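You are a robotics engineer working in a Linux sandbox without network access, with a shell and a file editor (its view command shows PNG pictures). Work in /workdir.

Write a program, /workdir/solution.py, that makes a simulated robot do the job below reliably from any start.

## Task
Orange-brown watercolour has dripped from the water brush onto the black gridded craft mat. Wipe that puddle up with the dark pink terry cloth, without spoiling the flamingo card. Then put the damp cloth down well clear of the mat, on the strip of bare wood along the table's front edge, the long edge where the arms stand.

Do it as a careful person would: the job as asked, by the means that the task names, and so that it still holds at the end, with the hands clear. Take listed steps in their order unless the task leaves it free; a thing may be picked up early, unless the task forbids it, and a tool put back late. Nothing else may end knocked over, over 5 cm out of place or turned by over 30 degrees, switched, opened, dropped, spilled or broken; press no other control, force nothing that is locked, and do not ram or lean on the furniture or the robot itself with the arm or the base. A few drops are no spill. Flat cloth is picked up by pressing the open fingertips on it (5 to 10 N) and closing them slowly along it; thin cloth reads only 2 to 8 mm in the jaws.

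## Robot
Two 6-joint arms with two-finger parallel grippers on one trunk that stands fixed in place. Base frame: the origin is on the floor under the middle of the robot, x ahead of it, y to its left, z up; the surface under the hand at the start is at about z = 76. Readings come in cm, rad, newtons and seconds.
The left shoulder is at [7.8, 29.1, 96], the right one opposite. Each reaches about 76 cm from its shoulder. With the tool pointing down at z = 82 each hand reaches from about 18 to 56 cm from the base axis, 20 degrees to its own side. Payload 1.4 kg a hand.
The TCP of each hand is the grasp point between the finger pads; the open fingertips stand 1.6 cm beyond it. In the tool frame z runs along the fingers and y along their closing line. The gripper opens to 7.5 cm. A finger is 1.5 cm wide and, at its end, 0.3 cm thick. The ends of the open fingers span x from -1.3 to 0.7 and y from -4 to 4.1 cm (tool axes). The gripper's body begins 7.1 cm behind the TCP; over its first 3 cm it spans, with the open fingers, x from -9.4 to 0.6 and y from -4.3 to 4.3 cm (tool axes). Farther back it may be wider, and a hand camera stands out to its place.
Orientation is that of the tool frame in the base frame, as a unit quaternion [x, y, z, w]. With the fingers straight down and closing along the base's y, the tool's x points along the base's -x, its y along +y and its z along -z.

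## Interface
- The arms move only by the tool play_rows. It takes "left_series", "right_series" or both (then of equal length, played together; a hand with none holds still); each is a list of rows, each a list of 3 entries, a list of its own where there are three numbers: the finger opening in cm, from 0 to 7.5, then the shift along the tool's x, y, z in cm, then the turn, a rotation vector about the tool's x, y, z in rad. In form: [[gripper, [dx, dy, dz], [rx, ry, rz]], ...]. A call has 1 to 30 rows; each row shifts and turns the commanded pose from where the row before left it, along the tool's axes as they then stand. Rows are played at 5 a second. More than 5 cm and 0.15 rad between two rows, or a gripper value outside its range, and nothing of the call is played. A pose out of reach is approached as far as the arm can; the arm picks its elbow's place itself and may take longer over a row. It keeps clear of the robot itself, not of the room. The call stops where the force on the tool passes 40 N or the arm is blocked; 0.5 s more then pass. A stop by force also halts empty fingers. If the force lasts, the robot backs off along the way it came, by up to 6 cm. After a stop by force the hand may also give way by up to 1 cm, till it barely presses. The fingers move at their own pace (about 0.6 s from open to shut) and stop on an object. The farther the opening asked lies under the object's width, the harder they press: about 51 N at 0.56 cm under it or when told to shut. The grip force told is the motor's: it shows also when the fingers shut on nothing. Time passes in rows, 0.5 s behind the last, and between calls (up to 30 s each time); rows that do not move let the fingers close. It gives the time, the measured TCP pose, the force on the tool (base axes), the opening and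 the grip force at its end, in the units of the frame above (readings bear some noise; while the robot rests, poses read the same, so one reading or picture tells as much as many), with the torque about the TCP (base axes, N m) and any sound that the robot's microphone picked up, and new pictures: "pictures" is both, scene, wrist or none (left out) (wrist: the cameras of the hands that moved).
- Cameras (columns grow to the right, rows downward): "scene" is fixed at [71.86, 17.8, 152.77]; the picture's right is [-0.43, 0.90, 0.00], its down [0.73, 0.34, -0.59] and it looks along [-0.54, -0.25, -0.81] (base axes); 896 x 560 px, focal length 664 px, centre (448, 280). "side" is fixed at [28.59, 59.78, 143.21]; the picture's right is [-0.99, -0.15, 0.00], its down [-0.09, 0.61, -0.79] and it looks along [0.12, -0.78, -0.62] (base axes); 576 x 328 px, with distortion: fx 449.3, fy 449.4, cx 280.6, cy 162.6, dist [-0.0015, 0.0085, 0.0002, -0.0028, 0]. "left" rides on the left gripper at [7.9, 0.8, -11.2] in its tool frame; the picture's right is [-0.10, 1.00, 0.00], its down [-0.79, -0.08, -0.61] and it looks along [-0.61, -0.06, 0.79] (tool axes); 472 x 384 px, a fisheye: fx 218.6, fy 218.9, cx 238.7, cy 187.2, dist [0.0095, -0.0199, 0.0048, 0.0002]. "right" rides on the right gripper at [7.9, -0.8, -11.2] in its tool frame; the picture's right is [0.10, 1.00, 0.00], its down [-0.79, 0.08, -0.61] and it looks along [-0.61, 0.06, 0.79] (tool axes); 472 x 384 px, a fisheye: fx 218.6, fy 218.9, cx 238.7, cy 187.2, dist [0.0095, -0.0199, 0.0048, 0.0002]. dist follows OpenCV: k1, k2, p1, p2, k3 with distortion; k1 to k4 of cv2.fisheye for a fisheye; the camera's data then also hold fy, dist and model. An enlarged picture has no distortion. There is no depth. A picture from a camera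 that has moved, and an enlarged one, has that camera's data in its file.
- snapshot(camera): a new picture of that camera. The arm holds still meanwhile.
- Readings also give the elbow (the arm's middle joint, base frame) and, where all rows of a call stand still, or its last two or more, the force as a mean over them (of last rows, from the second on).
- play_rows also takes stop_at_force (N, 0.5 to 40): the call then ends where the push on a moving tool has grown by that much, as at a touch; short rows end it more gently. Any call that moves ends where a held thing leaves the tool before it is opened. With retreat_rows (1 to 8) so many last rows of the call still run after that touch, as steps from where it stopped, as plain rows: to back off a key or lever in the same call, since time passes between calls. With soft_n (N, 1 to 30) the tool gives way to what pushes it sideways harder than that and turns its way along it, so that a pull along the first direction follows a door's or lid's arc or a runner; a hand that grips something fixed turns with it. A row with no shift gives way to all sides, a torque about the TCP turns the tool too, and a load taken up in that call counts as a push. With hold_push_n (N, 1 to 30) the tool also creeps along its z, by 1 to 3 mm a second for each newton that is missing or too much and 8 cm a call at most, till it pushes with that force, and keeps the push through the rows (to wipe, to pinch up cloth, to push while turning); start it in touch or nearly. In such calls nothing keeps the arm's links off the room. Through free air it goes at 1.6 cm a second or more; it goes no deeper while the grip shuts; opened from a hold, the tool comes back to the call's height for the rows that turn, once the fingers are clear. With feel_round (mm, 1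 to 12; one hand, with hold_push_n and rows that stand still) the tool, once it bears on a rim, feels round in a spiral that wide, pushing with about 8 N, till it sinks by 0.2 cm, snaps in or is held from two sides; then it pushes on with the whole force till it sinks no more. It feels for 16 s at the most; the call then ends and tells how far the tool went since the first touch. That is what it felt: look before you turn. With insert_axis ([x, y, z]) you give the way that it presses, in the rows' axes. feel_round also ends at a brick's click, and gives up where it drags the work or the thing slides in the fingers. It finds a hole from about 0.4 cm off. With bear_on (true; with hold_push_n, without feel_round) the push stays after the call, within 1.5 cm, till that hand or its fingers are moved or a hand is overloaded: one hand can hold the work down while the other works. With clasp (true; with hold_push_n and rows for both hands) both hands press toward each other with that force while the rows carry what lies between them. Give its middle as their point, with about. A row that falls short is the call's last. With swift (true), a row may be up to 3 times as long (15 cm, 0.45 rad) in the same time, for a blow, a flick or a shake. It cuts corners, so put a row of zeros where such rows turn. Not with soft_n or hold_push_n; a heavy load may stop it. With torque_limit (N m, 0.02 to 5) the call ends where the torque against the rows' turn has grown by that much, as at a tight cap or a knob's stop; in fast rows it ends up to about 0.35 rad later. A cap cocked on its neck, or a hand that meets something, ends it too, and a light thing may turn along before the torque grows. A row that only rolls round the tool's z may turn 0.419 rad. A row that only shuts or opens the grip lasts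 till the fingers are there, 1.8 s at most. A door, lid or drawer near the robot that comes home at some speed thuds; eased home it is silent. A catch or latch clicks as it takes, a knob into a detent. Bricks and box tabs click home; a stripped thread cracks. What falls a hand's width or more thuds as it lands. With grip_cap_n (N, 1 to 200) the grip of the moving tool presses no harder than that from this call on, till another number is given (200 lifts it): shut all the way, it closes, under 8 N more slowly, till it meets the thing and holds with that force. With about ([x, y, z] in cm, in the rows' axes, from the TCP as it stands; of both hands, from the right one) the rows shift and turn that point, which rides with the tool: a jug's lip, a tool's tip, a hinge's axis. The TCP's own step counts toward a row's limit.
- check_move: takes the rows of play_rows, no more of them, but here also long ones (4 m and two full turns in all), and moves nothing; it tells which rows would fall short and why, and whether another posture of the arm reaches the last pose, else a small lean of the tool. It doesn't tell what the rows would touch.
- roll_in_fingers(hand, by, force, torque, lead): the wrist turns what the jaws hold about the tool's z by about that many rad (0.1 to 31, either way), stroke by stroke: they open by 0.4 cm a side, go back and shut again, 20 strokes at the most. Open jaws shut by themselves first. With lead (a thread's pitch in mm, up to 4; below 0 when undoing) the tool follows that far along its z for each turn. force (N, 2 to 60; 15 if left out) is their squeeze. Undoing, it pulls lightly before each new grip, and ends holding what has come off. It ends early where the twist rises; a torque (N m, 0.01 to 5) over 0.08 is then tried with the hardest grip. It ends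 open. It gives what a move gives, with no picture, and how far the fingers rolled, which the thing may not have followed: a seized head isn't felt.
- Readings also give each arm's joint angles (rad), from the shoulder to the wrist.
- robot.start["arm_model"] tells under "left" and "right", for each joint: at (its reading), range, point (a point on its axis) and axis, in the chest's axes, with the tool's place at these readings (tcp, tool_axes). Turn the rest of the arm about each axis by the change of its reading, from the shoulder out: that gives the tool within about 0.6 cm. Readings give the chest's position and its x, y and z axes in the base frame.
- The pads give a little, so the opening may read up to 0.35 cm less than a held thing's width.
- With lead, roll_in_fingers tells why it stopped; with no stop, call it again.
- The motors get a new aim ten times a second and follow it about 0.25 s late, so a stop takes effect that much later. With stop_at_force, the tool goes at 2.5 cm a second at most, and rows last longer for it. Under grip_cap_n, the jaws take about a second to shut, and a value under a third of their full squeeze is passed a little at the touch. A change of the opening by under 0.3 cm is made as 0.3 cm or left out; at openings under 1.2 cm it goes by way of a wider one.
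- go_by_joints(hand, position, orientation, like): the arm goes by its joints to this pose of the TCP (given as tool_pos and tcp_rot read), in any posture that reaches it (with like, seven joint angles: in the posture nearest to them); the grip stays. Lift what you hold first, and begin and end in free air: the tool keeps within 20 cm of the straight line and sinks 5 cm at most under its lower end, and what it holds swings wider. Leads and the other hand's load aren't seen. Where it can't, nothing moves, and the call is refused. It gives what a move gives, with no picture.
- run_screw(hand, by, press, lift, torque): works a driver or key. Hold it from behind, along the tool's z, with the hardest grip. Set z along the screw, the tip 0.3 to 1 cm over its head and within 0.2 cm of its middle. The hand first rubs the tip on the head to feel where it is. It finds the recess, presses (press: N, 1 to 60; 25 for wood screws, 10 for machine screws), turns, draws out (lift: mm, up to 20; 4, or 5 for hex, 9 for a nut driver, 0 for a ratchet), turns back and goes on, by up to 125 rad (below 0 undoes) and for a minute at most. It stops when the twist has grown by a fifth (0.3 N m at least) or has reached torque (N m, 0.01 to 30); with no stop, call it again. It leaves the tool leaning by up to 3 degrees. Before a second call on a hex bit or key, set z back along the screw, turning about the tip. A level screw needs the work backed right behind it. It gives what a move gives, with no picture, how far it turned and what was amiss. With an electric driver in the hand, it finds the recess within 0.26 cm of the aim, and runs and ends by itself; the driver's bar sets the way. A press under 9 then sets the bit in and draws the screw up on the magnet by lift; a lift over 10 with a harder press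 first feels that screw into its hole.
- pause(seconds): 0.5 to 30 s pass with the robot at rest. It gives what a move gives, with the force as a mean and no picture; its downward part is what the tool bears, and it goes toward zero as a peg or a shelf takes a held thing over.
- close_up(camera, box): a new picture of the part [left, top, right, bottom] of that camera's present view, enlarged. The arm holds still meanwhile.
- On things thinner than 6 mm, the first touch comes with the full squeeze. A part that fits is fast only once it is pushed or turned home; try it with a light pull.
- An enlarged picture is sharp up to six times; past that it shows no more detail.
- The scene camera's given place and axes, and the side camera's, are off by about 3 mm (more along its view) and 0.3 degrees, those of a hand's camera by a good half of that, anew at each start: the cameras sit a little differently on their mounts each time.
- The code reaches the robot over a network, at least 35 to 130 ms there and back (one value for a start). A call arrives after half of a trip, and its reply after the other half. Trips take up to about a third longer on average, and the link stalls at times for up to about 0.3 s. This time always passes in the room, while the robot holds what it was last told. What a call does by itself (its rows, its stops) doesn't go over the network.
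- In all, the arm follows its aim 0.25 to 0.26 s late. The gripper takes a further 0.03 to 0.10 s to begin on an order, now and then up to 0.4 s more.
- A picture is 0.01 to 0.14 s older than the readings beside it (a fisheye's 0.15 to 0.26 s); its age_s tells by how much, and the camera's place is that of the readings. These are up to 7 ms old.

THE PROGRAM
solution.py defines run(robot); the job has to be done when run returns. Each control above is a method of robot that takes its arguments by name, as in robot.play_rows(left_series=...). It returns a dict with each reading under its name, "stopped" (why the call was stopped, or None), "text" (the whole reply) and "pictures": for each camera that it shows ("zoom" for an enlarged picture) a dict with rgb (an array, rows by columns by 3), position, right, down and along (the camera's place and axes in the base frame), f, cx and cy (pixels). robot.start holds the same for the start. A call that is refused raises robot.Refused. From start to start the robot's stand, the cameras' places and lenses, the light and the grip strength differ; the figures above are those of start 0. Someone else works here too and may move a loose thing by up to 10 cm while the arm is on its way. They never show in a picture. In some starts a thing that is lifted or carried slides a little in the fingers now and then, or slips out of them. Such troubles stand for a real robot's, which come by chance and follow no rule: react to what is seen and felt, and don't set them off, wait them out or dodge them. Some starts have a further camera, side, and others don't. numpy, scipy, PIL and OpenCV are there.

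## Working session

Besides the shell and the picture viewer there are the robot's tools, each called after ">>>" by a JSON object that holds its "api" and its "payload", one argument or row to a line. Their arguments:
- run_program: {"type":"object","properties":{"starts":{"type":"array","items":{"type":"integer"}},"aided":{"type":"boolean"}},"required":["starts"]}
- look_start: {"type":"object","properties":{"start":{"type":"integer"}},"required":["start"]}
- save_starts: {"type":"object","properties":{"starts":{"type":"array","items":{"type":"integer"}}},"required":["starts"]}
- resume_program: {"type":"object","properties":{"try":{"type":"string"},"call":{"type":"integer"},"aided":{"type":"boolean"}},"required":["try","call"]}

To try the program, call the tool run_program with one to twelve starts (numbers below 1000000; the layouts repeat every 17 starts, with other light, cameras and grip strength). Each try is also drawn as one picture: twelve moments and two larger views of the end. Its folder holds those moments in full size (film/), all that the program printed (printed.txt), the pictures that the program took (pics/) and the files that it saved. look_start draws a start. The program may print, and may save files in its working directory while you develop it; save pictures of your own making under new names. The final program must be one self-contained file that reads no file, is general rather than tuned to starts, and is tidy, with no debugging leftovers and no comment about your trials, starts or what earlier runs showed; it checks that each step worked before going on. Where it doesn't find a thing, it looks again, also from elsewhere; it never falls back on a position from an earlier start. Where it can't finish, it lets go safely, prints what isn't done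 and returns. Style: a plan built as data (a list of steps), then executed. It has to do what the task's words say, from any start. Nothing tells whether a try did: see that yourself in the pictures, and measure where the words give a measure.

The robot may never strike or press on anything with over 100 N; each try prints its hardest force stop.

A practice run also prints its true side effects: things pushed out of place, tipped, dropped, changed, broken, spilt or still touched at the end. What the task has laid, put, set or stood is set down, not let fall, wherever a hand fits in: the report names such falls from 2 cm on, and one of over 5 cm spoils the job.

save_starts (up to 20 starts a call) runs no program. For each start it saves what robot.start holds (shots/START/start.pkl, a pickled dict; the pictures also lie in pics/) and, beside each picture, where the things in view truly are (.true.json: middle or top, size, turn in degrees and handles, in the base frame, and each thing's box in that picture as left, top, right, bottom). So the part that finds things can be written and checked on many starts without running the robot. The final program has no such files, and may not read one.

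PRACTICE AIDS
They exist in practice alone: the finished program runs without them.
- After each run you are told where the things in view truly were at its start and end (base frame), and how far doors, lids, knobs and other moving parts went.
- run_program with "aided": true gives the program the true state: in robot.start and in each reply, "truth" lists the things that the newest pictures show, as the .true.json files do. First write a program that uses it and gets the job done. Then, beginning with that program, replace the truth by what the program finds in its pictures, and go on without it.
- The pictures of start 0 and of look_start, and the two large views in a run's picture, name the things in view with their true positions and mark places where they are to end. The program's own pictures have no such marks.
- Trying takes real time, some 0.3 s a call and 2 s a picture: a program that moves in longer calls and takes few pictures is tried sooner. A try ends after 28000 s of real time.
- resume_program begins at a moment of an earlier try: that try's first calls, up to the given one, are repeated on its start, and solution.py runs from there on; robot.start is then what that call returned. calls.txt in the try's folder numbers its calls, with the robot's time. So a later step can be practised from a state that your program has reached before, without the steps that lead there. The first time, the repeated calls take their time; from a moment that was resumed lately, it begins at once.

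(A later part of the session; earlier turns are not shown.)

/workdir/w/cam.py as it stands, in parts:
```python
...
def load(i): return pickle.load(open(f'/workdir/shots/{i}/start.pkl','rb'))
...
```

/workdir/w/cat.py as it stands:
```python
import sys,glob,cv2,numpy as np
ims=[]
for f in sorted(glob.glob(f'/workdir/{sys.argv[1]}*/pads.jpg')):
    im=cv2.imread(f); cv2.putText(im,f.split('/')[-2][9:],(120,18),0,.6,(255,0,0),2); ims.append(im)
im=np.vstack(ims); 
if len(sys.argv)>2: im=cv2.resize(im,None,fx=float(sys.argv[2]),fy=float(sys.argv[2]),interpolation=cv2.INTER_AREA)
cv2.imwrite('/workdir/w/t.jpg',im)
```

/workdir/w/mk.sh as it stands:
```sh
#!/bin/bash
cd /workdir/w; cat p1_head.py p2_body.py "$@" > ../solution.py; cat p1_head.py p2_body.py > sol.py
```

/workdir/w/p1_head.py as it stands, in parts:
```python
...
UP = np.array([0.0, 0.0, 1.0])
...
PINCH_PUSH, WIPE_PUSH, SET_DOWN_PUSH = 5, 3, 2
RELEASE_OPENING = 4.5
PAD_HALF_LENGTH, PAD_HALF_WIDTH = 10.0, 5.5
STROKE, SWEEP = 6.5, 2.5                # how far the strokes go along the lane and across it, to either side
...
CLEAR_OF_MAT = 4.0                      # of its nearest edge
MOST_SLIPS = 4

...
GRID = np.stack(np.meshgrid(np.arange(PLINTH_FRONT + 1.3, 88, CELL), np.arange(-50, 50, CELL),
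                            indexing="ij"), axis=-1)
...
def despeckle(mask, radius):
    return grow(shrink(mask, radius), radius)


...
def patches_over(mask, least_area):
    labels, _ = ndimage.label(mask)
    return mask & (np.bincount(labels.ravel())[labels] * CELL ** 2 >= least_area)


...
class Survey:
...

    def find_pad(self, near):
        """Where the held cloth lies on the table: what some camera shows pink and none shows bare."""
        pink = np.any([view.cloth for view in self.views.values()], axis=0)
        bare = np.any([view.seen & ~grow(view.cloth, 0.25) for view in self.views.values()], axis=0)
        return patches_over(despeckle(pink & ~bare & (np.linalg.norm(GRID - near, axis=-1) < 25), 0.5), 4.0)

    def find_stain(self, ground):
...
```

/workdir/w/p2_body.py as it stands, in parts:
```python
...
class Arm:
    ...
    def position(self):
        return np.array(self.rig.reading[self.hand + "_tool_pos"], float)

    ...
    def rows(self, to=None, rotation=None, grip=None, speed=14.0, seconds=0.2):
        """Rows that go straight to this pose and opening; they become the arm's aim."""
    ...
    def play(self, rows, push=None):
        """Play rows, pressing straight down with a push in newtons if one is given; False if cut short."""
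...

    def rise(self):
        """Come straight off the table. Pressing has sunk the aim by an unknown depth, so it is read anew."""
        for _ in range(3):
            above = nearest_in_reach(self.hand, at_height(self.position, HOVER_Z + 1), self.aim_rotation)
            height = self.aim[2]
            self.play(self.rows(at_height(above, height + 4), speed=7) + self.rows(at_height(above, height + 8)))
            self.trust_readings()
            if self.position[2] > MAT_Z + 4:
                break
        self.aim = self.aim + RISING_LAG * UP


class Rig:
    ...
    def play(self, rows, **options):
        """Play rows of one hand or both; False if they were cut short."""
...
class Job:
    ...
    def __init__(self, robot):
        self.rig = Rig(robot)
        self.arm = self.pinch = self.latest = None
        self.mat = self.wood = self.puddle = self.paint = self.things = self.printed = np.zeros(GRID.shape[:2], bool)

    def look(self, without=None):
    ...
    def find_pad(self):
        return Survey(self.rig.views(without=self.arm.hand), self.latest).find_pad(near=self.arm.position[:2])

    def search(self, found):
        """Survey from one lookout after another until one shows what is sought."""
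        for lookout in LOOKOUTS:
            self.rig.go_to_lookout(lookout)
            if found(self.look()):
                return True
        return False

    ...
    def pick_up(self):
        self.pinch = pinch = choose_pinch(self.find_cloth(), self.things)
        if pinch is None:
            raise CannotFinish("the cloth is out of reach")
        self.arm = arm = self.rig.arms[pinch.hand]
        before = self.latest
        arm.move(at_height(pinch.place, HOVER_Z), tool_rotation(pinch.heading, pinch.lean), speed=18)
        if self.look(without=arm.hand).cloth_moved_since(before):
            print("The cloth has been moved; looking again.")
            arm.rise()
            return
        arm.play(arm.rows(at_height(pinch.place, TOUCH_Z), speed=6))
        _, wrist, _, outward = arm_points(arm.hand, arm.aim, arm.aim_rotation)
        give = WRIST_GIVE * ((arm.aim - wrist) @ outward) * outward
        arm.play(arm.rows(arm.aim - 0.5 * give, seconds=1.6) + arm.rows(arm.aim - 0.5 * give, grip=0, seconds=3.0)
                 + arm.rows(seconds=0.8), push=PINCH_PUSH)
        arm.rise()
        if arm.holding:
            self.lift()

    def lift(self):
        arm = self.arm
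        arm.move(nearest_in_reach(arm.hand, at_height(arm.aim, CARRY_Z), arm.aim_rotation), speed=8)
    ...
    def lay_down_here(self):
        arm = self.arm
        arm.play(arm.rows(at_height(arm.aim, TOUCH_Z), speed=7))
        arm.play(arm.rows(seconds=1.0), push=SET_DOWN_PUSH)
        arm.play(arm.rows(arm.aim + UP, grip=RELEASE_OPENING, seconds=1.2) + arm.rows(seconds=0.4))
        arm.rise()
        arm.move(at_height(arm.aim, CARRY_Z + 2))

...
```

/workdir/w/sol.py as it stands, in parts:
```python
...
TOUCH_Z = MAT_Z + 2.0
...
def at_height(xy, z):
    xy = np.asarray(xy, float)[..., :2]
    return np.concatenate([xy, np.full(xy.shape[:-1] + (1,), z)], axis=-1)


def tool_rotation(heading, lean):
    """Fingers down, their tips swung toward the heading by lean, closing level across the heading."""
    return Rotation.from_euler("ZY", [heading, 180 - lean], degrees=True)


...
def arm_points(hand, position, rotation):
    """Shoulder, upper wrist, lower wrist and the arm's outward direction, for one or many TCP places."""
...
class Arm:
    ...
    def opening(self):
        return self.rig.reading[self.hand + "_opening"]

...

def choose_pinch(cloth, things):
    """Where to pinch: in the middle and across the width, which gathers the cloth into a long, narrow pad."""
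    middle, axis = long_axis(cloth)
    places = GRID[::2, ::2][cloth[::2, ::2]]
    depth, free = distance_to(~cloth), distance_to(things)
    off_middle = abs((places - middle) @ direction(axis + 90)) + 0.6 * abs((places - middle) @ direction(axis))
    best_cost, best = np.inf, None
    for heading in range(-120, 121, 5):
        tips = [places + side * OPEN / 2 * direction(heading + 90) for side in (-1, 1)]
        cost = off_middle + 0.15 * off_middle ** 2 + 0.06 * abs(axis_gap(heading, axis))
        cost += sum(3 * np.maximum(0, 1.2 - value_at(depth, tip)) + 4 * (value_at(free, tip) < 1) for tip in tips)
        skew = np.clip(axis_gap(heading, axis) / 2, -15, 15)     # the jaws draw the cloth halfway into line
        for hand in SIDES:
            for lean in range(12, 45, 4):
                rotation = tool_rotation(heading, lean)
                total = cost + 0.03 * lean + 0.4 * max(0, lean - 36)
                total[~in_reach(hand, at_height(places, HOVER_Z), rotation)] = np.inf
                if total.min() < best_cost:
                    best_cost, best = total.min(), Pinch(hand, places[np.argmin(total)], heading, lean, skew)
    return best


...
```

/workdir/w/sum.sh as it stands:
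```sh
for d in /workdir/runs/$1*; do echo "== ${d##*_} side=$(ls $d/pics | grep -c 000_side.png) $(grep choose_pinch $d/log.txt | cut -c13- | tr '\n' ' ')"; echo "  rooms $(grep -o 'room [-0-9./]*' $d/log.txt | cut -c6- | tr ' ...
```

```bash
cd /workdir/w; cp p1_head.py p1_v3.py; cp p2_body.py p2_v3.py; python3 - <<'EOF'
def rep(f,a,b):
    s=open(f).read(); assert s.count(a)==1,(a,s.count(a)); open(f,'w').write(s.replace(a,b))
rep('p1_head.py','''RELEASE_OPENING = 4.5
''','''FULL_FOLD = 0.55                        # a thinner pinch has only the top layer of a folded cloth
RELEASE_OPENING = 4.5
''')
rep('p1_head.py','''        """Where the held cloth lies on the table: what some camera shows pink and none shows bare."""
''','''        """Where the held cloth lies: under the fingers, and where some camera shows pink and none shows bare."""
''')
rep('p1_head.py','''        return patches_over(despeckle(pink & ~bare & (np.linalg.norm(GRID - near, axis=-1) < 25), 0.5), 4.0)
''','''        distance = np.linalg.norm(GRID - fingers, axis=-1)
        return patches_over(despeckle(pink & ~bare & (distance < 25), 0.5), 4.0) | (distance < 2.5)
''')
rep('p1_head.py','def find_pad(self, near):','def find_pad(self, fingers):')
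rep('p2_body.py','.find_pad(near=self.arm.position[:2])','.find_pad(self.arm.position[:2])')
rep('p2_body.py','''        self.arm = self.pinch = self.latest = None
''','''        self.arm = self.pinch = self.latest = None
        self.thin_pinches = 0
''')
rep('p2_body.py','''                 + arm.rows(seconds=0.8), push=PINCH_PUSH)
        arm.rise()
''','''                 + arm.rows(seconds=0.8), push=PINCH_PUSH)
        if arm.holding and arm.opening < FULL_FOLD and self.thin_pinches < MOST_THIN_PINCHES:
            print("The pinch is thin, so the cloth would unfold; pinching again.")
            self.thin_pinches += 1
            arm.release()
        arm.rise()
''')
rep('p1_head.py','MOST_SLIPS = 4','MOST_SLIPS, MOST_THIN_PINCHES = 4, 1')
rep('p2_body.py','''        arm.play(arm.rows(arm.aim + UP, grip=RELEASE_OPENING, seconds=1.2) + arm.rows(seconds=0.4))
''','''        arm.release()
''')
rep('p2_body.py','''    def rise(self):
''','''    def release(self):
        """Ease off the table and open part of the way, so that the fingers don't spread the cloth."""
        self.play(self.rows(self.aim + UP, grip=RELEASE_OPENING, seconds=1.2) + self.rows(seconds=0.4))

    def rise(self):
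''')
EOF
cat > f1.py <<'EOF'
FULL_FOLD = 2.0
EOF
./mk.sh dbg.py f1.py; python3 -c "import ast;ast.parse(open('/workdir/solution.py').read())"
```

```text
(no output)
```

>>> {"api": "run_program", "payload": {
  "starts": [40,28,38,33],
  "aided": true
}}

```text
start 40: the program ran to its end; ended at 123 s after 114 calls; force stops 0; side effects: none; picture: runs/011_start40/film.png
truly, at the start (base frame, cm): terry cloth middle [54.4, -1.8, 77.2], its own corners [[55.6, 7.7, 76.8], [52.9, -6.9, 76.8], [53.1, -15.2, 77.2], [50.5, 5.9, 78.1]], 52% lying open; table front strip top [22.5, 8.0, 76.0], turned -90.0 degrees; water brush middle [41.4, 13.1, 77.2], turned 147.0 degrees; brush head middle [47.0, 17.2, 77.2], turned 151.0 degrees; pen cap middle [44.6, 25.0, 77.1], turned -103.0 degrees; pen cap middle [45.6, 26.1, 77.1], turned 74.0 degrees; blank white card middle [41.7, -11.6, 76.5], its own corners [[37.5, -17.2, 76.5], [45.7, -17.3, 76.5], [45.9, -6.0, 76.5], [37.7, -5.9, 76.5]], 100% lying open; pen cap middle [43.6, 29.6, 77.1], turned -105.0 degrees; pen cap middle [46.0, 27.5, 77.1], turned -95.0 degrees; flamingo card middle [51.9, 15.2, 76.5], its own corners [[45.7, 18.5, 76.5], [46.8, 10.4, 76.5], [58.0, 11.9, 76.5], [56.9, 20.0, 76.5]], 100% lying open; melon brush pen middle [49.9, 23.6, 77.0], turned -103.0 degrees; pen cap middle [45.3, 30.4, 77.1], turned 72.0 degrees; rosehip brush pen middle [51.0, 24.7, 77.0], turned 74.0 degrees; harbour brush pen middle [48.9, 28.0, 77.0], turned -105.0 degrees; foxglove brush pen middle [51.3, 26.0, 77.0], turned -95.0 degrees; glass craft mat middle [55.0, 7.9, 76.2], turned -90.0 degrees
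truly, at the end (base frame, cm): terry cloth middle [23.6, 9.2, 77.9], its own corners [[18.1, 13.9, 76.3], [22.7, 13.2, 76.2], [22.5, 8.3, 76.3], [16.9, 5.0, 76.3]], 31% lying open; table front strip top [22.5, 8.0, 76.0], turned -90.0 degrees; sponge middle [43.0, -27.5, 77.6]; pen cap middle [43.6, 29.6, 77.1], turned -105.0 degrees; pen cap middle [44.6, 25.0, 77.1], turned -103.0 degrees; pen cap middle [45.6, 26.1, 77.1], turned 74.0 degrees; water brush middle [41.4, 13.1, 77.2], turned 148.0 degrees; pen cap middle [45.3, 30.4, 77.1], turned 72.0 degrees; pen cap middle [46.0, 27.5, 77.1], turned -95.0 degrees; blank white card middle [41.7, -11.6, 76.5], its own corners [[37.5, -17.2, 76.5], [45.7, -17.3, 76.5], [45.9, -6.0, 76.5], [37.7, -5.9, 76.5]], 100% lying open; brush head middle [47.0, 17.2, 77.2], turned 152.0 degrees; harbour brush pen middle [48.9, 28.0, 77.0], turned -105.0 degrees; melon brush pen middle [49.9, 23.6, 77.0], turned -103.0 degrees; lagoon brush pen middle [50.6, 28.8, 77.0], turned 72.0 degrees; rosehip brush pen middle [51.0, 24.7, 77.0], turned 74.0 degrees; foxglove brush pen middle [51.3, 26.0, 77.0], turned -95.0 degrees
The pinch is thin, so the cloth would unfold; pinching again.
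Done.

start 28: the program ran to its end; ended at 93 s after 89 calls; force stops 0; side effects: none; picture: runs/011_start28/film.png
truly, at the start (base frame, cm): terry cloth middle [59.4, -1.8, 77.2], its own corners [[60.6, 7.7, 76.8], [57.9, -6.9, 76.8], [58.1, -15.2, 77.2], [55.5, 5.9, 78.1]], 52% lying open; table front strip top [27.5, 8.0, 76.0], turned -90.0 degrees; blank white card middle [46.7, -11.6, 76.5], its own corners [[42.5, -17.2, 76.5], [50.7, -17.3, 76.5], [50.9, -6.0, 76.5], [42.7, -5.9, 76.5]], 100% lying open; sponge middle [48.0, -27.5, 77.6]; water brush middle [46.4, 13.1, 77.2], turned 147.0 degrees; brush head middle [52.0, 17.2, 77.2], turned 151.0 degrees; pen cap middle [49.6, 25.0, 77.1], turned -103.0 degrees; ink mixing dish middle [60.5, -23.5, 77.3], turned -90.0 degrees; pen cap middle [50.6, 26.1, 77.1], turned 74.0 degrees; pen cap middle [48.6, 29.6, 77.1], turned -105.0 degrees; pen cap middle [51.0, 27.5, 77.1], turned -95.0 degrees; pen cap middle [50.3, 30.4, 77.1], turned 72.0 degrees; melon brush pen middle [54.9, 23.6, 77.0], turned -103.0 degrees; flamingo card middle [56.9, 15.2, 76.5], its own corners [[50.7, 18.5, 76.5], [51.8, 10.3, 76.5], [63.0, 11.9, 76.5], [61.9, 20.0, 76.5]], 100% lying open; harbour brush pen middle [53.9, 28.0, 77.0], turned -105.0 degrees; rosehip brush pen middle [56.0, 24.7, 77.0], turned 74.0 degrees
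truly, at the end (base frame, cm): terry cloth middle [25.9, 6.0, 78.2], its own corners [[23.1, 9.7, 76.3], [24.8, -3.1, 76.3], [33.7, 4.2, 76.3], [23.8, 6.1, 77.3]], 29% lying open; table front strip top [27.5, 8.0, 76.0], turned -90.0 degrees; sponge middle [48.0, -27.5, 77.6]; pen cap middle [48.6, 29.6, 77.1], turned -105.0 degrees; pen cap middle [49.6, 25.0, 77.1], turned -103.0 degrees; water brush middle [46.4, 13.1, 77.2], turned 147.0 degrees; pen cap middle [50.6, 26.1, 77.1], turned 74.0 degrees; pen cap middle [50.3, 30.4, 77.1], turned 72.0 degrees; pen cap middle [51.0, 27.5, 77.1], turned -95.0 degrees; blank white card middle [46.7, -11.6, 76.5], its own corners [[42.5, -17.2, 76.5], [50.7, -17.3, 76.5], [50.9, -6.0, 76.5], [42.7, -5.9, 76.5]], 100% lying open; brush head middle [52.0, 17.2, 77.2], turned 151.0 degrees; harbour brush pen middle [53.9, 28.0, 77.0], turned -105.0 degrees; blue card middle [48.5, 43.5, 76.0], its own corners [[42.6, 47.2, 76.0], [43.1, 39.0, 76.0], [54.4, 39.8, 76.0], [53.9, 48.0, 76.0]], 100% lying open; melon brush pen middle [54.9, 23.6, 77.0], turned -103.0 degrees; lagoon brush pen middle [55.6, 28.7, 77.0], turned 72.0 degrees
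The pinch is thin, so the cloth would unfold; pinching again.
Done.

start 38: the program ran to its end; ended at 152 s after 131 calls; force stops 0; side effects: none; picture: runs/011_start38/film.png
truly, at the start (base frame, cm): terry cloth middle [54.4, -6.8, 77.2], its own corners [[55.6, 2.7, 76.8], [52.9, -11.9, 76.8], [53.1, -20.2, 77.2], [50.4, 0.9, 78.1]], 52% lying open; table front strip top [22.5, 3.0, 76.0], turned -90.0 degrees; blank white card middle [41.7, -16.6, 76.5], its own corners [[37.5, -22.2, 76.5], [45.7, -22.3, 76.5], [45.9, -11.0, 76.5], [37.7, -10.9, 76.5]], 100% lying open; sponge middle [43.0, -32.5, 77.6]; water brush middle [41.4, 8.1, 77.2], turned 147.0 degrees; ink mixing dish middle [55.5, -28.5, 77.3], turned -90.0 degrees; brush head middle [47.0, 12.2, 77.2], turned 151.0 degrees; pen cap middle [43.6, 24.6, 77.1], turned -105.0 degrees; melon brush pen middle [49.9, 18.6, 77.0], turned -103.0 degrees; flamingo card middle [51.9, 10.2, 76.5], its own corners [[45.7, 13.5, 76.5], [46.8, 5.4, 76.5], [58.0, 6.9, 76.5], [56.9, 15.0, 76.5]], 100% lying open; harbour brush pen middle [48.9, 23.0, 77.0], turned -105.0 degrees; rosehip brush pen middle [50.9, 19.7, 77.0], turned 74.0 degrees; foxglove brush pen middle [51.3, 21.0, 77.0], turned -95.0 degrees; lagoon brush pen middle [50.6, 23.8, 77.0], turned 72.0 degrees; glass craft mat middle [55.0, 2.9, 76.2], turned -90.0 degrees; blue card middle [43.5, 38.5, 76.0], its own corners [[37.6, 42.2, 76.0], [38.1, 34.0, 76.0], [49.4, 34.8, 76.0], [48.9, 43.0, 76.0]], 100% lying open
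truly, at the end (base frame, cm): terry cloth middle [25.3, 3.1, 77.8], its own corners [[21.2, 12.6, 76.9], [25.9, -1.8, 78.1], [20.0, -4.8, 76.8], [21.0, 8.0, 77.9]], 30% lying open; table front strip top [22.5, 3.0, 76.0], turned -90.0 degrees; sponge middle [43.0, -32.5, 77.6]; blank white card middle [41.7, -16.6, 76.5], its own corners [[37.5, -22.2, 76.5], [45.7, -22.3, 76.5], [45.9, -11.0, 76.5], [37.7, -10.9, 76.5]], 100% lying open; pen cap middle [44.6, 20.0, 77.1], turned -103.0 degrees; water brush middle [40.7, 9.2, 77.2], turned 124.0 degrees; blue card middle [43.5, 38.5, 76.0], its own corners [[37.6, 42.2, 76.0], [38.1, 34.0, 76.0], [49.4, 34.8, 76.0], [48.9, 43.0, 76.0]], 100% lying open; brush head middle [46.3, 13.1, 77.2], turned 124.0 degrees; harbour brush pen middle [48.9, 23.0, 77.0], turned -105.0 degrees; lagoon brush pen middle [50.6, 23.8, 77.0], turned 72.0 degrees; melon brush pen middle [49.9, 18.6, 77.0], turned -103.0 degrees; rosehip brush pen middle [50.9, 19.7, 77.0], turned 74.0 degrees; foxglove brush pen middle [51.3, 21.0, 77.0], turned -95.0 degrees; ink mixing dish middle [55.5, -28.5, 77.3], turned -90.0 degrees; gift box lid middle [43.5, 53.0, 78.8], turned -94.0 degrees
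truly, parts that move: heat tool switch slides from 0 (shut) to 8 (open) mm: 0 at the start, 0 to 0 on the way, 0 at the end
The pinch is thin, so the cloth would unfold; pinching again.
Done.

start 33: the program ran to its end; ended at 104 s after 91 calls; force stops 0; side effects: none; picture: runs/011_start33/film.png
truly, at the start (base frame, cm): terry cloth middle [59.4, -1.8, 77.2], its own corners [[60.6, 7.7, 76.8], [57.9, -6.9, 76.8], [58.1, -15.2, 77.2], [55.5, 5.9, 78.1]], 52% lying open; table front strip top [27.5, 8.0, 76.0], turned -90.0 degrees; blank white card middle [46.7, -11.6, 76.5], its own corners [[42.5, -17.2, 76.5], [50.7, -17.3, 76.5], [50.9, -6.0, 76.5], [42.7, -5.9, 76.5]], 100% lying open; sponge middle [48.0, -27.5, 77.6]; water brush middle [46.4, 13.1, 77.2], turned 147.0 degrees; pen cap middle [49.6, 25.0, 77.1], turned -103.0 degrees; brush head middle [52.0, 17.2, 77.2], turned 151.0 degrees; pen cap middle [48.6, 29.6, 77.1], turned -105.0 degrees; pen cap middle [50.6, 26.1, 77.1], turned 74.0 degrees; pen cap middle [51.0, 27.5, 77.1], turned -95.0 degrees; pen cap middle [50.3, 30.4, 77.1], turned 72.0 degrees; melon brush pen middle [54.9, 23.6, 77.0], turned -103.0 degrees; ink mixing dish middle [60.5, -23.5, 77.3], turned -90.0 degrees; harbour brush pen middle [53.9, 28.0, 77.0], turned -105.0 degrees; flamingo card middle [56.9, 15.2, 76.5], its own corners [[50.7, 18.5, 76.5], [51.8, 10.3, 76.5], [63.0, 11.9, 76.5], [61.9, 20.0, 76.5]], 100% lying open; rosehip brush pen middle [56.0, 24.7, 77.0], turned 74.0 degrees
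truly, at the end (base frame, cm): terry cloth middle [26.4, 6.9, 78.2], its own corners [[24.1, 9.5, 76.3], [28.0, -0.5, 76.2], [34.0, 4.5, 76.3], [24.1, 5.7, 77.3]], 29% lying open; table front strip top [27.5, 8.0, 76.0], turned -90.0 degrees; sponge middle [48.0, -27.5, 77.6]; pen cap middle [48.6, 29.6, 77.1], turned -105.0 degrees; pen cap middle [49.6, 25.0, 77.1], turned -103.0 degrees; water brush middle [46.4, 13.1, 77.2], turned 147.0 degrees; pen cap middle [50.6, 26.1, 77.1], turned 74.0 degrees; pen cap middle [50.3, 30.4, 77.1], turned 72.0 degrees; pen cap middle [51.0, 27.5, 77.1], turned -95.0 degrees; blank white card middle [46.7, -11.6, 76.5], its own corners [[42.5, -17.2, 76.5], [50.7, -17.3, 76.5], [50.9, -6.0, 76.5], [42.7, -5.9, 76.5]], 100% lying open; brush head middle [52.0, 17.2, 77.2], turned 151.0 degrees; harbour brush pen middle [53.9, 28.0, 77.0], turned -105.0 degrees; blue card middle [48.5, 43.5, 76.0], its own corners [[42.6, 47.2, 76.0], [43.1, 39.0, 76.0], [54.4, 39.8, 76.0], [53.9, 48.0, 76.0]], 100% lying open; melon brush pen middle [54.9, 23.6, 77.0], turned -103.0 degrees; lagoon brush pen middle [55.6, 28.7, 77.0], turned 72.0 degrees; rosehip brush pen middle [56.0, 24.7, 77.0], turned 74.0 degrees
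truly, parts that move: heat tool switch slides from 0 (shut) to 8 (open) mm: 0 at the start, 0 to 0 on the way, 0 at the end
The pinch is thin, so the cloth would unfold; pinching again.
Done.
```

```bash
cd /workdir/w; bash sum.sh 011 | cut -c1-330; python3 cat.py runs/011_start 0.8
```

```text
== start28 side=1  ['right', array([59.5, -2. ]), 60, 36, np.float64(12.43119847735128)]  ['right', array([60., -1.]), 50, 36, np.float64(15.0)] 
  rooms 4.3/3.0/5.1 2.9/1.0/4.4 1.5/2.6/3.3 0.5/3.1/6.5 0.8/3.5/4.0 0.8/3.2/6.5 0.7/2.5/5.9 2.8/1.8/4.5 
  stain max 0.009 [0.0, 0.0, 0.0, 0.0, 0.0] seen 186.6875
  15.9 r n=27 push=5 pos=[60.78, -0.3, 78.44] F=[2.9, 1.2, 7.5] op=0.86 gf=34.7  
  37.8 r n=27 push=5 pos=[61.16, 0.25, 78.4] F=[2.4, 0.3, 6.6] op=0.82 gf=41.8  
== start33 side=1  ['right', array([60., -2.]), 55, 36, np.float64(13.876338757538825)]  ['right', array([61., -2.]), 45, 36, np.float64(15.0)] 
  rooms -0.8/3.8/5.0 1.5/2.2/3.8 2.8/0.5/1.4 1.8/2.1/3.8 0.8/3.0/4.2 1.8/2.7/4.3 0.8/3.0/4.2 2.0/2.2/4.0 
  stain max 0.006 [0.0, 0.0, 0.0, 0.0, 0.0] seen 133.375
  stain max 0.010 [0.1, 0.0, 0.0, 0.0, 0.0] seen 187.25
  17.8 r n=27 push=5 pos=[61.49, -0.81, 78.53] F=[0.6, 0.2, 8.6] op=0.86 gf=29.4  
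  46.6 r n=27 push=5 pos=[62.65, -0.8, 78.47] F=[-2.2, -1.3, 8.2] op=0.86 gf=27.4  
== start38 side=1  ['right', array([54., -7.]), 85, 24, np.float64(-0.20614245394727249)]  ['right', array([55.5, -6.5]), 85, 28, np.float64(1.0470316016005654)] 
  rooms 1.8/3.2/3.0 0.5/3.2/2.5 1.0/3.8/2.9 -0.2/4.4/3.8 -0.5/4.8/5.2 0.2/3.2/3.5 1.6/3.1/3.1 1.8/2.9/1.9 3.8/1.0/1.8 1.5/1.8/2.5 1.0/4.7/3.4 1.8/4.0/2.0 1.1/4.2/4.0 2.2/3.3/2.2 3.1/1.6/2.5 4.0/1.2/0.8 
  stain max 0.030 [4.9, 2.0, 0.1, 0.0, 0.0] seen 190.5
  stain max 0.007 [0.0, 0.0, 0.0, 0.0, 0.0] seen 190.5
  22.7 r n=27 push=5 pos=[54.8, -6.15, 78.38] F=[1.0, 0.0, 7.5] op=0.81 gf=18.7  
  49.6 r n=27 push=5 pos=[56.4, -6.15, 78.32] F=[-2.0, -1.0, 8.9] op=0.75 gf=20.0  
== start40 side=1  ['right', array([54.5, -2.5]), 85, 32, np.float64(0.035727401318887075)]  ['right', array([55.5, -1.5]), 85, 36, np.float64(1.7467023552831122)]  ['right', array([28.,  6.]), -35, 12, np.float64(7.572296059368227)] 
  rooms 3.0/3.3/2.3 0.5/3.8/2.4 1.1/4.1/1.5 0.8/2.9/2.4 1.0/3.4/1.8 1.5/3.1/2.3 0.5/3.5/2.1 -0.2/3.9/2.0 
  stain max 0.015 [2.1, 0.0, 0.0, 0.0, 0.0] seen 188.1875
  16.5 r n=27 push=5 pos=[55.42, -1.12, 78.04] F=[3.3, 0.9, 6.2] op=0.34 gf=52.9  
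  37.0 r n=27 push=5 pos=[56.48, -0.89, 77.91] F=[-1.6, -0.6, 6.6] op=0.4 gf=53.5  
  103.1 r n=27 push=5 pos=[27.76, 6.09, 77.98] F=[-2.0, -3.7, 8.1] op=0.81 gf=40.9  
```

View /workdir/w/t.jpg

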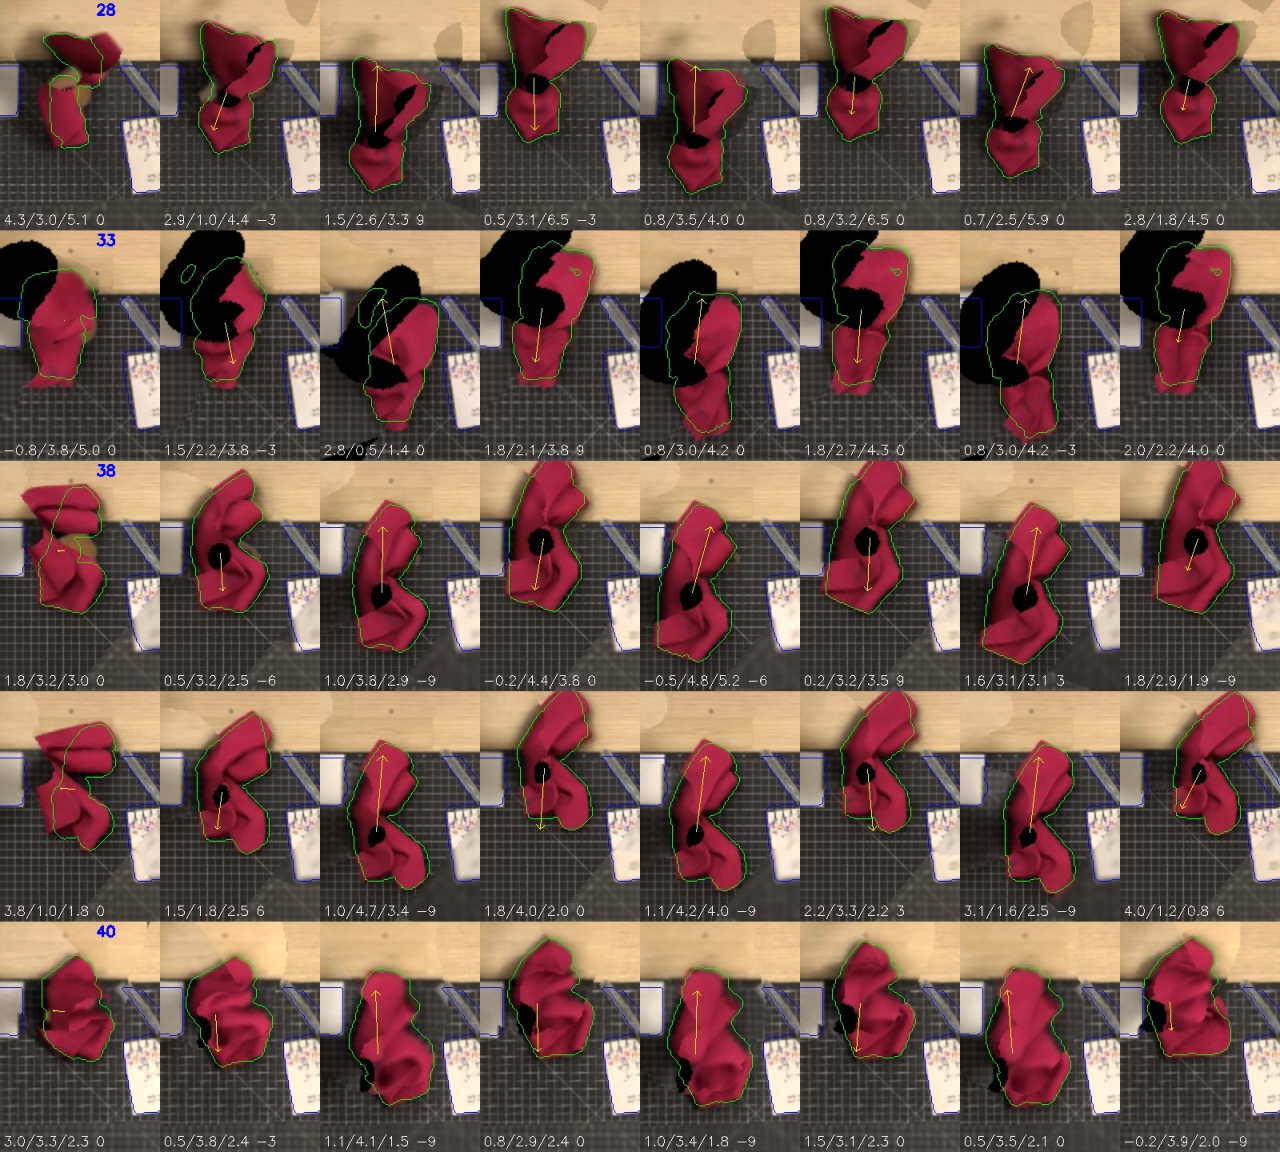

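```bash
cd /workdir/runs; python3 - <<'EOF'
import pickle,numpy as np
from scipy.spatial.transform import Rotation as R
np.set_printoptions(precision=1,suppress=True,linewidth=200)
for d in ('011_start38','011_start40'):
    last=None
    for r in pickle.load(open(d+'/readings.pkl','rb')):
        for t in r['truth']:
            if t['name']=='water brush':
                v=(t['centre'],t.get('turn') or t.get('yaw') or t.get('turned'))
                if v!=last: print(d,r['t'],v,r['right_tool_pos']); last=v
for d in ('011_start38','011_start40','011_start28'):
    rs=pickle.load(open(d+'/readings.pkl','rb'))
    for r in rs[1:4]:
        m=R.from_quat(r['right_tcp_rot']).as_matrix()
        c=[t for t in r['truth'] if t['name']=='terry cloth'][0]
        print(d,r['t'],'closing-line tilt',np.degrees(np.arcsin(m[2,1])).round(1),r['right_moment'],c['centre'],c['own_corners'])
EOF
grep -v cloth 011_start38/log.txt | tail -24 | cut -c1-170
```

```text
011_start38 2.1 ([41.4, 8.1, 77.2], 147.0) [26.03, -25.99, 109.85]
011_start38 126.5 ([40.7, 9.2, 77.2], 124.0) [40.22, -1.84, 79.47]
011_start40 2.0 ([41.4, 13.1, 77.2], 147.0) [26.17, -25.92, 109.95]
011_start40 37.0 ([41.4, 13.1, 77.2], 148.0) [56.48, -0.89, 77.91]
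011_start40 38.6 ([41.4, 13.1, 77.2], 147.0) [54.97, -1.89, 80.72]
011_start40 40.6 ([41.4, 13.1, 77.2], 148.0) [52.77, -2.89, 91.02]
011_start38 7.2 closing-line tilt -0.7 [0.01, -0.1, -0.02] [54.4, -6.8, 77.2] [[55.6, 2.7, 76.8], [52.9, -11.9, 76.8], [53.1, -20.2, 77.2], [50.4, 0.9, 78.1]]
011_start38 9.3 closing-line tilt -0.5 [-0.07, 0.09, -0.02] [54.4, -6.8, 77.2] [[55.6, 2.7, 76.8], [52.9, -11.9, 76.8], [53.1, -20.2, 77.2], [50.5, 0.9, 78.1]]
011_start38 22.7 closing-line tilt -3.0 [-0.03, 0.03, 0.03] [56.1, -6.1, 77.3] [[57.3, 3.2, 76.8], [54.9, -11.5, 76.8], [53.2, -18.9, 77.4], [52.7, 0.8, 79.0]]
011_start40 6.6 closing-line tilt -1.0 [-0.03, -0.04, -0.05] [54.4, -1.8, 77.2] [[55.6, 7.7, 76.8], [52.9, -6.9, 76.8], [53.1, -15.2, 77.2], [50.5, 5.9, 78.1]]
011_start40 8.3 closing-line tilt -0.9 [-0.1, 0.07, -0.05] [54.4, -1.8, 77.2] [[55.6, 7.7, 76.8], [52.9, -6.9, 76.8], [53.1, -15.2, 77.2], [50.4, 5.9, 78.1]]
011_start40 16.5 closing-line tilt -4.9 [0.0, 0.01, 0.01] [57.4, -0.8, 77.2] [[59.0, 8.6, 76.8], [56.0, -6.1, 76.8], [54.7, -13.7, 77.2], [54.0, 6.4, 79.0]]
011_start28 6.8 closing-line tilt -0.3 [0.01, -0.11, -0.05] [59.4, -1.8, 77.2] [[60.6, 7.7, 76.8], [57.9, -6.9, 76.8], [58.1, -15.2, 77.2], [55.5, 5.9, 78.1]]
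011_start28 8.7 closing-line tilt -0.5 [-0.07, 0.08, -0.05] [59.4, -1.8, 77.2] [[60.6, 7.7, 76.8], [57.9, -6.9, 76.8], [58.1, -15.2, 77.2], [55.5, 5.9, 78.1]]
011_start28 15.9 closing-line tilt -3.8 [-0.02, 0.09, -0.06] [60.9, -0.4, 77.6] [[62.0, 8.5, 76.7], [59.0, -7.0, 76.8], [60.9, -12.8, 77.7], [57.9, 4.9, 77.8]]
113.3 r n=10 push=None pos=[39.92, -4.39, 79.39] F=[0.8, -0.4, 3.7] op=0.69 gf=16.3  
stroke from [39.9 -4.4] wanted [9.8 2.4] chosen [ 9.6 -0.6] 0 room 1.8/4.0/2.0 pad area 177.5 [27.2 -8.8] [49.5  3. ]
116.6 r n=10 push=None pos=[49.75, -5.63, 79.61] F=[-8.7, -5.6, 2.1] op=0.69 gf=16.0  
stroke from [49.8 -5.6] wanted [-11.5   4.4] chosen [-11.7   1.4] -9 room 1.1/4.2/4.0 pad area 189.125 [ 36. -10.] [59.  2.]
120.0 r n=10 push=None pos=[40.04, -3.9, 79.38] F=[2.2, -0.5, 3.7] op=0.68 gf=15.8  
stroke from [40.  -3.9] wanted [10.   6.9] chosen [9.6 0.9] 3 room 2.2/3.3/2.2 pad area 176.875 [27.5 -8.2] [50.   3.2]
123.2 r n=10 push=None pos=[49.95, -3.58, 79.59] F=[-6.8, -3.8, 3.2] op=0.69 gf=16.0  
stroke from [50.  -3.6] wanted [-11.4   7.3] chosen [-11.8   1.4] -9 room 3.1/1.6/2.5 pad area 187.1875 [36.  -7.8] [59.2  3.5]
126.5 r n=10 push=None pos=[40.22, -1.84, 79.47] F=[5.7, 2.9, 1.8] op=0.68 gf=15.5  
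stroke from [40.2 -1.8] wanted [6.3 0.5] chosen [ 6. -3.] 6 room 4.0/1.2/0.8 pad area 177.125 [28.  -6.2] [50.2  6.2]
129.4 r n=8 push=None pos=[46.72, -5.15, 79.48] F=[-7.4, -3.5, 4.2] op=0.69 gf=16.1  
131.0 r n=5 push=None pos=[46.66, -5.12, 85.5] F=[2.4, 0.8, -2.8] op=0.68 gf=16.1  
132.5 r n=4 push=None pos=[46.7, -5.15, 90.81] F=[-3.0, 0.1, -2.3] op=0.69 gf=15.9  
choose_spot [array([23.5,  3. ]), np.float64(90.9983094169888), 16]
134.6 r n=7 push=None pos=[29.24, -4.99, 91.38] F=[4.1, 4.1, 0.1] op=0.69 gf=15.8  
138.5 r n=16 push=None pos=[23.76, 2.66, 91.44] F=[-2.5, -4.8, -1.8] op=0.65 gf=15.1  
stain max 0.007 [0.0, 0.0, 0.0, 0.0, 0.0] seen 190.5
choose_spot [array([23.5,  3. ]), np.float64(90.9983094169888), 16]
142.2 r n=10 push=None pos=[24.13, 3.28, 79.31] F=[0.7, 1.7, 3.2] op=0.65 gf=14.3  
143.8 r n=5 push=2 pos=[24.13, 3.3, 79.06] F=[-0.6, -0.8, 3.5] op=0.65 gf=13.9  
146.1 r n=8 push=None pos=[23.83, 3.15, 79.02] F=[-0.9, -0.6, -0.2] op=4.52 gf=0.2  
147.7 r n=5 push=None pos=[23.86, 2.96, 86.54] F=[-0.1, -1.3, -3.5] op=4.52 gf=0.1  
149.0 r n=3 push=None pos=[23.84, 2.83, 92.78] F=[-1.1, -0.1, -2.3] op=4.52 gf=0.1  
151.7 r n=10 push=None pos=[26.1, -26.3, 109.16] F=[-1.6, 2.1, -5.6] op=7.5 gf=0.1  
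```

```bash
cd /workdir/w; cat > lat.py <<'EOF'
import re,glob,sys,numpy as np
np.set_printoptions(precision=1,suppress=True,linewidth=200)
E=[]
for f in sorted(sum((glob.glob(f'/workdir/runs/{a}*/log.txt') for a in sys.argv[1:]),[])):
    L=[l for l in open(f) if 'cloth [' not in l]; out=[];k=0
    for l,m in zip(L,L[1:]):
        if l.startswith('choose_lane'): k=0
        if l.startswith('stroke') and 'wanted [0. 0.]' not in l:
            v=[np.array(x.split(),float) for x in re.findall(r'\[([^\]]*)\]',l)]
            q=np.array(eval(re.search(r'pos=(\[[^\]]*\])',m)[1]))
            e=q[:2]-v[0]-v[2]; out.append('%+.1f/%+.1f'%tuple(e)); E.append([k,*e]); k+=1
    print(f.split('/')[3],*out)
E=np.array(E)
for k in range(7): print(k,E[E[:,0]==k,1:].mean(0),E[E[:,0]==k,1:].std(0))
EOF
python3 lat.py 010 011; grep -h -o "water brush[^;]*" /workdir/runs/007_start18/*.txt | head
```

```text
010_start28 -0.0/-0.2 +1.1/+0.2 -0.5/-0.1 +0.7/+0.1 -0.4/-0.3 +1.0/+0.2 -0.4/-0.1
010_start31 +0.4/+0.2 +1.9/-0.1 +0.3/-0.1 +1.9/-0.2 +0.7/-0.4 +2.2/+0.2 +0.7/-0.3
010_start32 +0.1/-0.0 +1.4/-0.1 +0.1/-0.2 +1.8/+0.1 +0.2/-0.2 +1.6/-0.1 +0.0/-0.1
010_start33 +0.4/+0.2 +2.1/+0.0 +0.5/-0.1 +2.2/-0.1 +0.4/+0.0 +2.1/-0.2 +0.4/+0.1
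010_start36 +0.4/-0.2 +2.1/-0.2 +0.3/-0.1 +2.2/+0.0 +0.4/-0.4 +2.0/+0.3 +0.3/-0.4
010_start38 +0.4/-0.0 +1.9/+0.1 +0.2/-0.4 +1.9/+0.2 +0.2/-0.3 +2.0/+0.2 +0.2/-0.2
010_start40 +0.1/+0.4 +2.6/+0.3 +0.0/-0.4 +2.4/+0.0 +0.0/-0.3 +2.4/+0.2 +0.2/-0.4 +0.2/+0.1 +1.9/+0.1 +0.3/-0.4 +1.9/+0.2 +0.4/-0.4 +1.8/+0.4 +0.6/-0.2
010_start41 -0.9/+0.2 +1.6/+0.6 -0.7/-0.6 +1.2/+0.2 -0.5/-0.1 +1.1/+0.2 -0.7/-0.2
011_start28 +0.3/+0.3 +1.8/-0.4 +0.2/-0.2 +1.7/-0.1 +0.4/-0.1 +1.8/-0.0 +0.4/+0.1
011_start33 +0.1/+0.1 +1.4/+0.1 +0.2/-0.2 +1.8/-0.1 +0.3/-0.0 +1.7/-0.1 +0.3/+0.1
011_start38 +0.2/-0.2 +1.9/+0.1 +0.4/-0.4 +1.7/-0.0 +0.5/-0.2 +1.7/+0.2 +0.4/-0.1 +0.3/-0.2 +2.0/+0.4 +0.3/-0.6 +1.9/+0.3 +0.4/-0.6 +2.0/+0.4 +0.5/-0.4
011_start40 +0.3/+0.0 +2.1/+0.3 +0.3/-0.5 +2.1/+0.4 +0.3/-0.6 +1.9/+0.3 +0.2/-0.4
0 [0.2 0.1] [0.3 0.2]
1 [1.8 0.1] [0.4 0.3]
2 [ 0.1 -0.3] [0.3 0.2]
3 [1.8 0.1] [0.4 0.2]
4 [ 0.2 -0.3] [0.3 0.2]
5 [1.8 0.1] [0.4 0.2]
6 [ 0.2 -0.2] [0.4 0.2]
```

```bash
cd /workdir/w; cat > tilt.py <<'EOF'
import re,glob,sys,pickle,numpy as np
from sol import *
np.set_printoptions(precision=1,suppress=True,linewidth=200)
for d in sorted(sum((glob.glob(f'/workdir/runs/{a}*') for a in sys.argv[1:]),[])):
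    R=pickle.load(open(d+'/readings.pkl','rb')); i=-1
    for l in open(d+'/log.txt'):
        if l.startswith('choose_pinch'):
            v=[float(x) for x in re.findall(r'-?\d+\.?\d*',l.replace('float64',''))][:4]; hand='left' if 'left' in l else 'right'
        if re.match(r'\d',l):
            i+=1
            if 'push=5' in l or 'push=6' in l:
                r=R[i]; aim=tool_rotation(v[2],v[3]); got=Rotation.from_quat(r[hand+'_tcp_rot']); p=at_height(v[:2],TOUCH_Z)
                _,up,lo,out=arm_points(hand,p,aim); side=np.cross(UP,out); e=(got*aim.inv()).as_rotvec(degrees=True)
                c=[[t['centre'] for t in q.get('truth') or [] if t['name']=='terry cloth'] for q in (R[i-1],r)]
                print(d[-11:],v[2:],'lever %.1f %.1f'%((p-up)@out,(p-lo)@side),'err pitch/roll/yaw',np.array([e@side,e@out,e[2]]),'tilt %.1f'%np.degrees(np.arcsin(got.as_matrix()[2,1])),'op',r[hand+'_opening'],'off',np.array(r[hand+'_tool_pos'])-p, 'drag' ,np.subtract(c[1],c[0]).ravel()[:2] if c[0] and c[1] else '')
EOF
python3 tilt.py 009 010 011
```

```text
009_start25 [55.0, 36.0] lever 9.4 3.2 err pitch/roll/yaw [-9.   1.5  0.9] tilt -3.3 op 0.81 off [ 1.3  1.4 -0.2] drag 
009_start27 [85.0, 20.0] lever 2.1 1.5 err pitch/roll/yaw [-3.2  1.  -0. ] tilt -2.4 op 0.88 off [0.5 0.6 0. ] drag 
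009_start28 [60.0, 36.0] lever 8.9 3.7 err pitch/roll/yaw [-9.   1.3  1.1] tilt -4.3 op 0.84 off [ 1.6  1.6 -0.1] drag 
009_start29 [85.0, 24.0] lever 2.8 2.5 err pitch/roll/yaw [-4.6  1.7  0.3] tilt -3.3 op 0.84 off [0.7 1.  0. ] drag 
009_start30 [65.0, 36.0] lever 8.3 4.2 err pitch/roll/yaw [-8.6  2.1  0.9] tilt -4.2 op 0.78 off [0.9 1.6 0.6] drag 
009_start34 [80.0, 28.0] lever 4.7 3.2 err pitch/roll/yaw [-6.3  1.5  0.8] tilt -4.2 op 0.76 off [1.  1.4 0.3] drag 
009_start35 [85.0, 24.0] lever 2.8 2.6 err pitch/roll/yaw [-4.9  1.6 -0.3] tilt -3.6 op 0.8 off [ 0.9  1.  -0.1] drag 
009_start37 [85.0, 32.0] lever 4.8 4.5 err pitch/roll/yaw [-5.1  2.6  0.4] tilt -3.2 op 0.78 off [0.6 1.4 0.1] drag 
010_start28 [60.0, 36.0] lever 8.9 3.7 err pitch/roll/yaw [-8.6  1.8  1.1] tilt -3.7 op 0.84 off [ 1.3  1.6 -0. ] drag 
010_start31 [50.0, 36.0] lever 9.8 2.6 err pitch/roll/yaw [-9.2  0.9  0.4] tilt -3.0 op 0.8 off [1.2 0.9 0.7] drag 
010_start32 [65.0, 36.0] lever 8.3 4.2 err pitch/roll/yaw [-8.6  2.6  1. ] tilt -3.8 op 0.82 off [0.8 1.5 0.1] drag 
010_start33 [55.0, 36.0] lever 9.4 3.2 err pitch/roll/yaw [-8.4  1.8  0.8] tilt -2.8 op 0.86 off [1.2 1.2 0.1] drag 
010_start36 [60.0, 36.0] lever 8.9 3.7 err pitch/roll/yaw [-8.1  1.8  1. ] tilt -3.4 op 0.85 off [1.  1.1 0.3] drag 
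010_start38 [85.0, 24.0] lever 2.8 2.5 err pitch/roll/yaw [-4.   1.6  0.1] tilt -2.8 op 0.79 off [ 0.8  0.8 -0.1] drag 
010_start40 [85.0, 32.0] lever 4.8 4.5 err pitch/roll/yaw [-6.3  1.9  0.4] tilt -4.5 op 0.46 off [ 0.9  1.1 -0.5] drag 
010_start40 [-25.0, 12.0] lever 0.1 0.7 err pitch/roll/yaw [-0.9 -0.8  0.8] tilt 0.8 op 0.84 off [ 0.3  0.3 -0.8] drag 
010_start41 [80.0, 20.0] lever 2.4 1.4 err pitch/roll/yaw [-4.8  1.2  0. ] tilt -3.3 op 0.85 off [0.6 0.9 0.3] drag 
011_start28 [60.0, 36.0] lever 8.9 3.7 err pitch/roll/yaw [-8.7  1.6  0.8] tilt -3.8 op 0.86 off [ 1.3  1.7 -0.1] drag [1.5 1.4]
011_start28 [50.0, 36.0] lever 9.9 2.6 err pitch/roll/yaw [-8.8  1.1  0.7] tilt -2.7 op 0.82 off [ 1.2  1.2 -0.1] drag [1.3 1.3]
011_start33 [55.0, 36.0] lever 9.4 3.2 err pitch/roll/yaw [-9.2  1.6  0.8] tilt -3.4 op 0.86 off [1.5 1.2 0. ] drag [2.2 1.2]
011_start33 [45.0, 36.0] lever 10.1 2.2 err pitch/roll/yaw [-10.3   1.    0.5] tilt -2.6 op 0.86 off [ 1.6  1.2 -0. ] drag [2.4 1.1]
011_start38 [85.0, 24.0] lever 2.8 2.5 err pitch/roll/yaw [-4.1  1.4  0.2] tilt -3.0 op 0.81 off [ 0.8  0.8 -0.1] drag [1.7 0.7]
011_start38 [85.0, 28.0] lever 3.5 3.6 err pitch/roll/yaw [-4.6  1.6 -0.5] tilt -3.4 op 0.75 off [ 0.9  0.3 -0.2] drag [1.9 0.9]
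011_start40 [85.0, 32.0] lever 4.8 4.5 err pitch/roll/yaw [-6.6  1.8  0.8] tilt -4.9 op 0.34 off [ 0.9  1.4 -0.5] drag [3. 1.]
011_start40 [85.0, 36.0] lever 5.6 5.5 err pitch/roll/yaw [-5.7  1.8  0. ] tilt -4.1 op 0.4 off [ 1.   0.6 -0.6] drag [2.6 0.8]
011_start40 [-35.0, 12.0] lever -0.0 0.7 err pitch/roll/yaw [-0.5 -0.3  0.9] tilt 0.5 op 0.81 off [-0.2  0.1 -0.5] drag [0.5 0.7]
```

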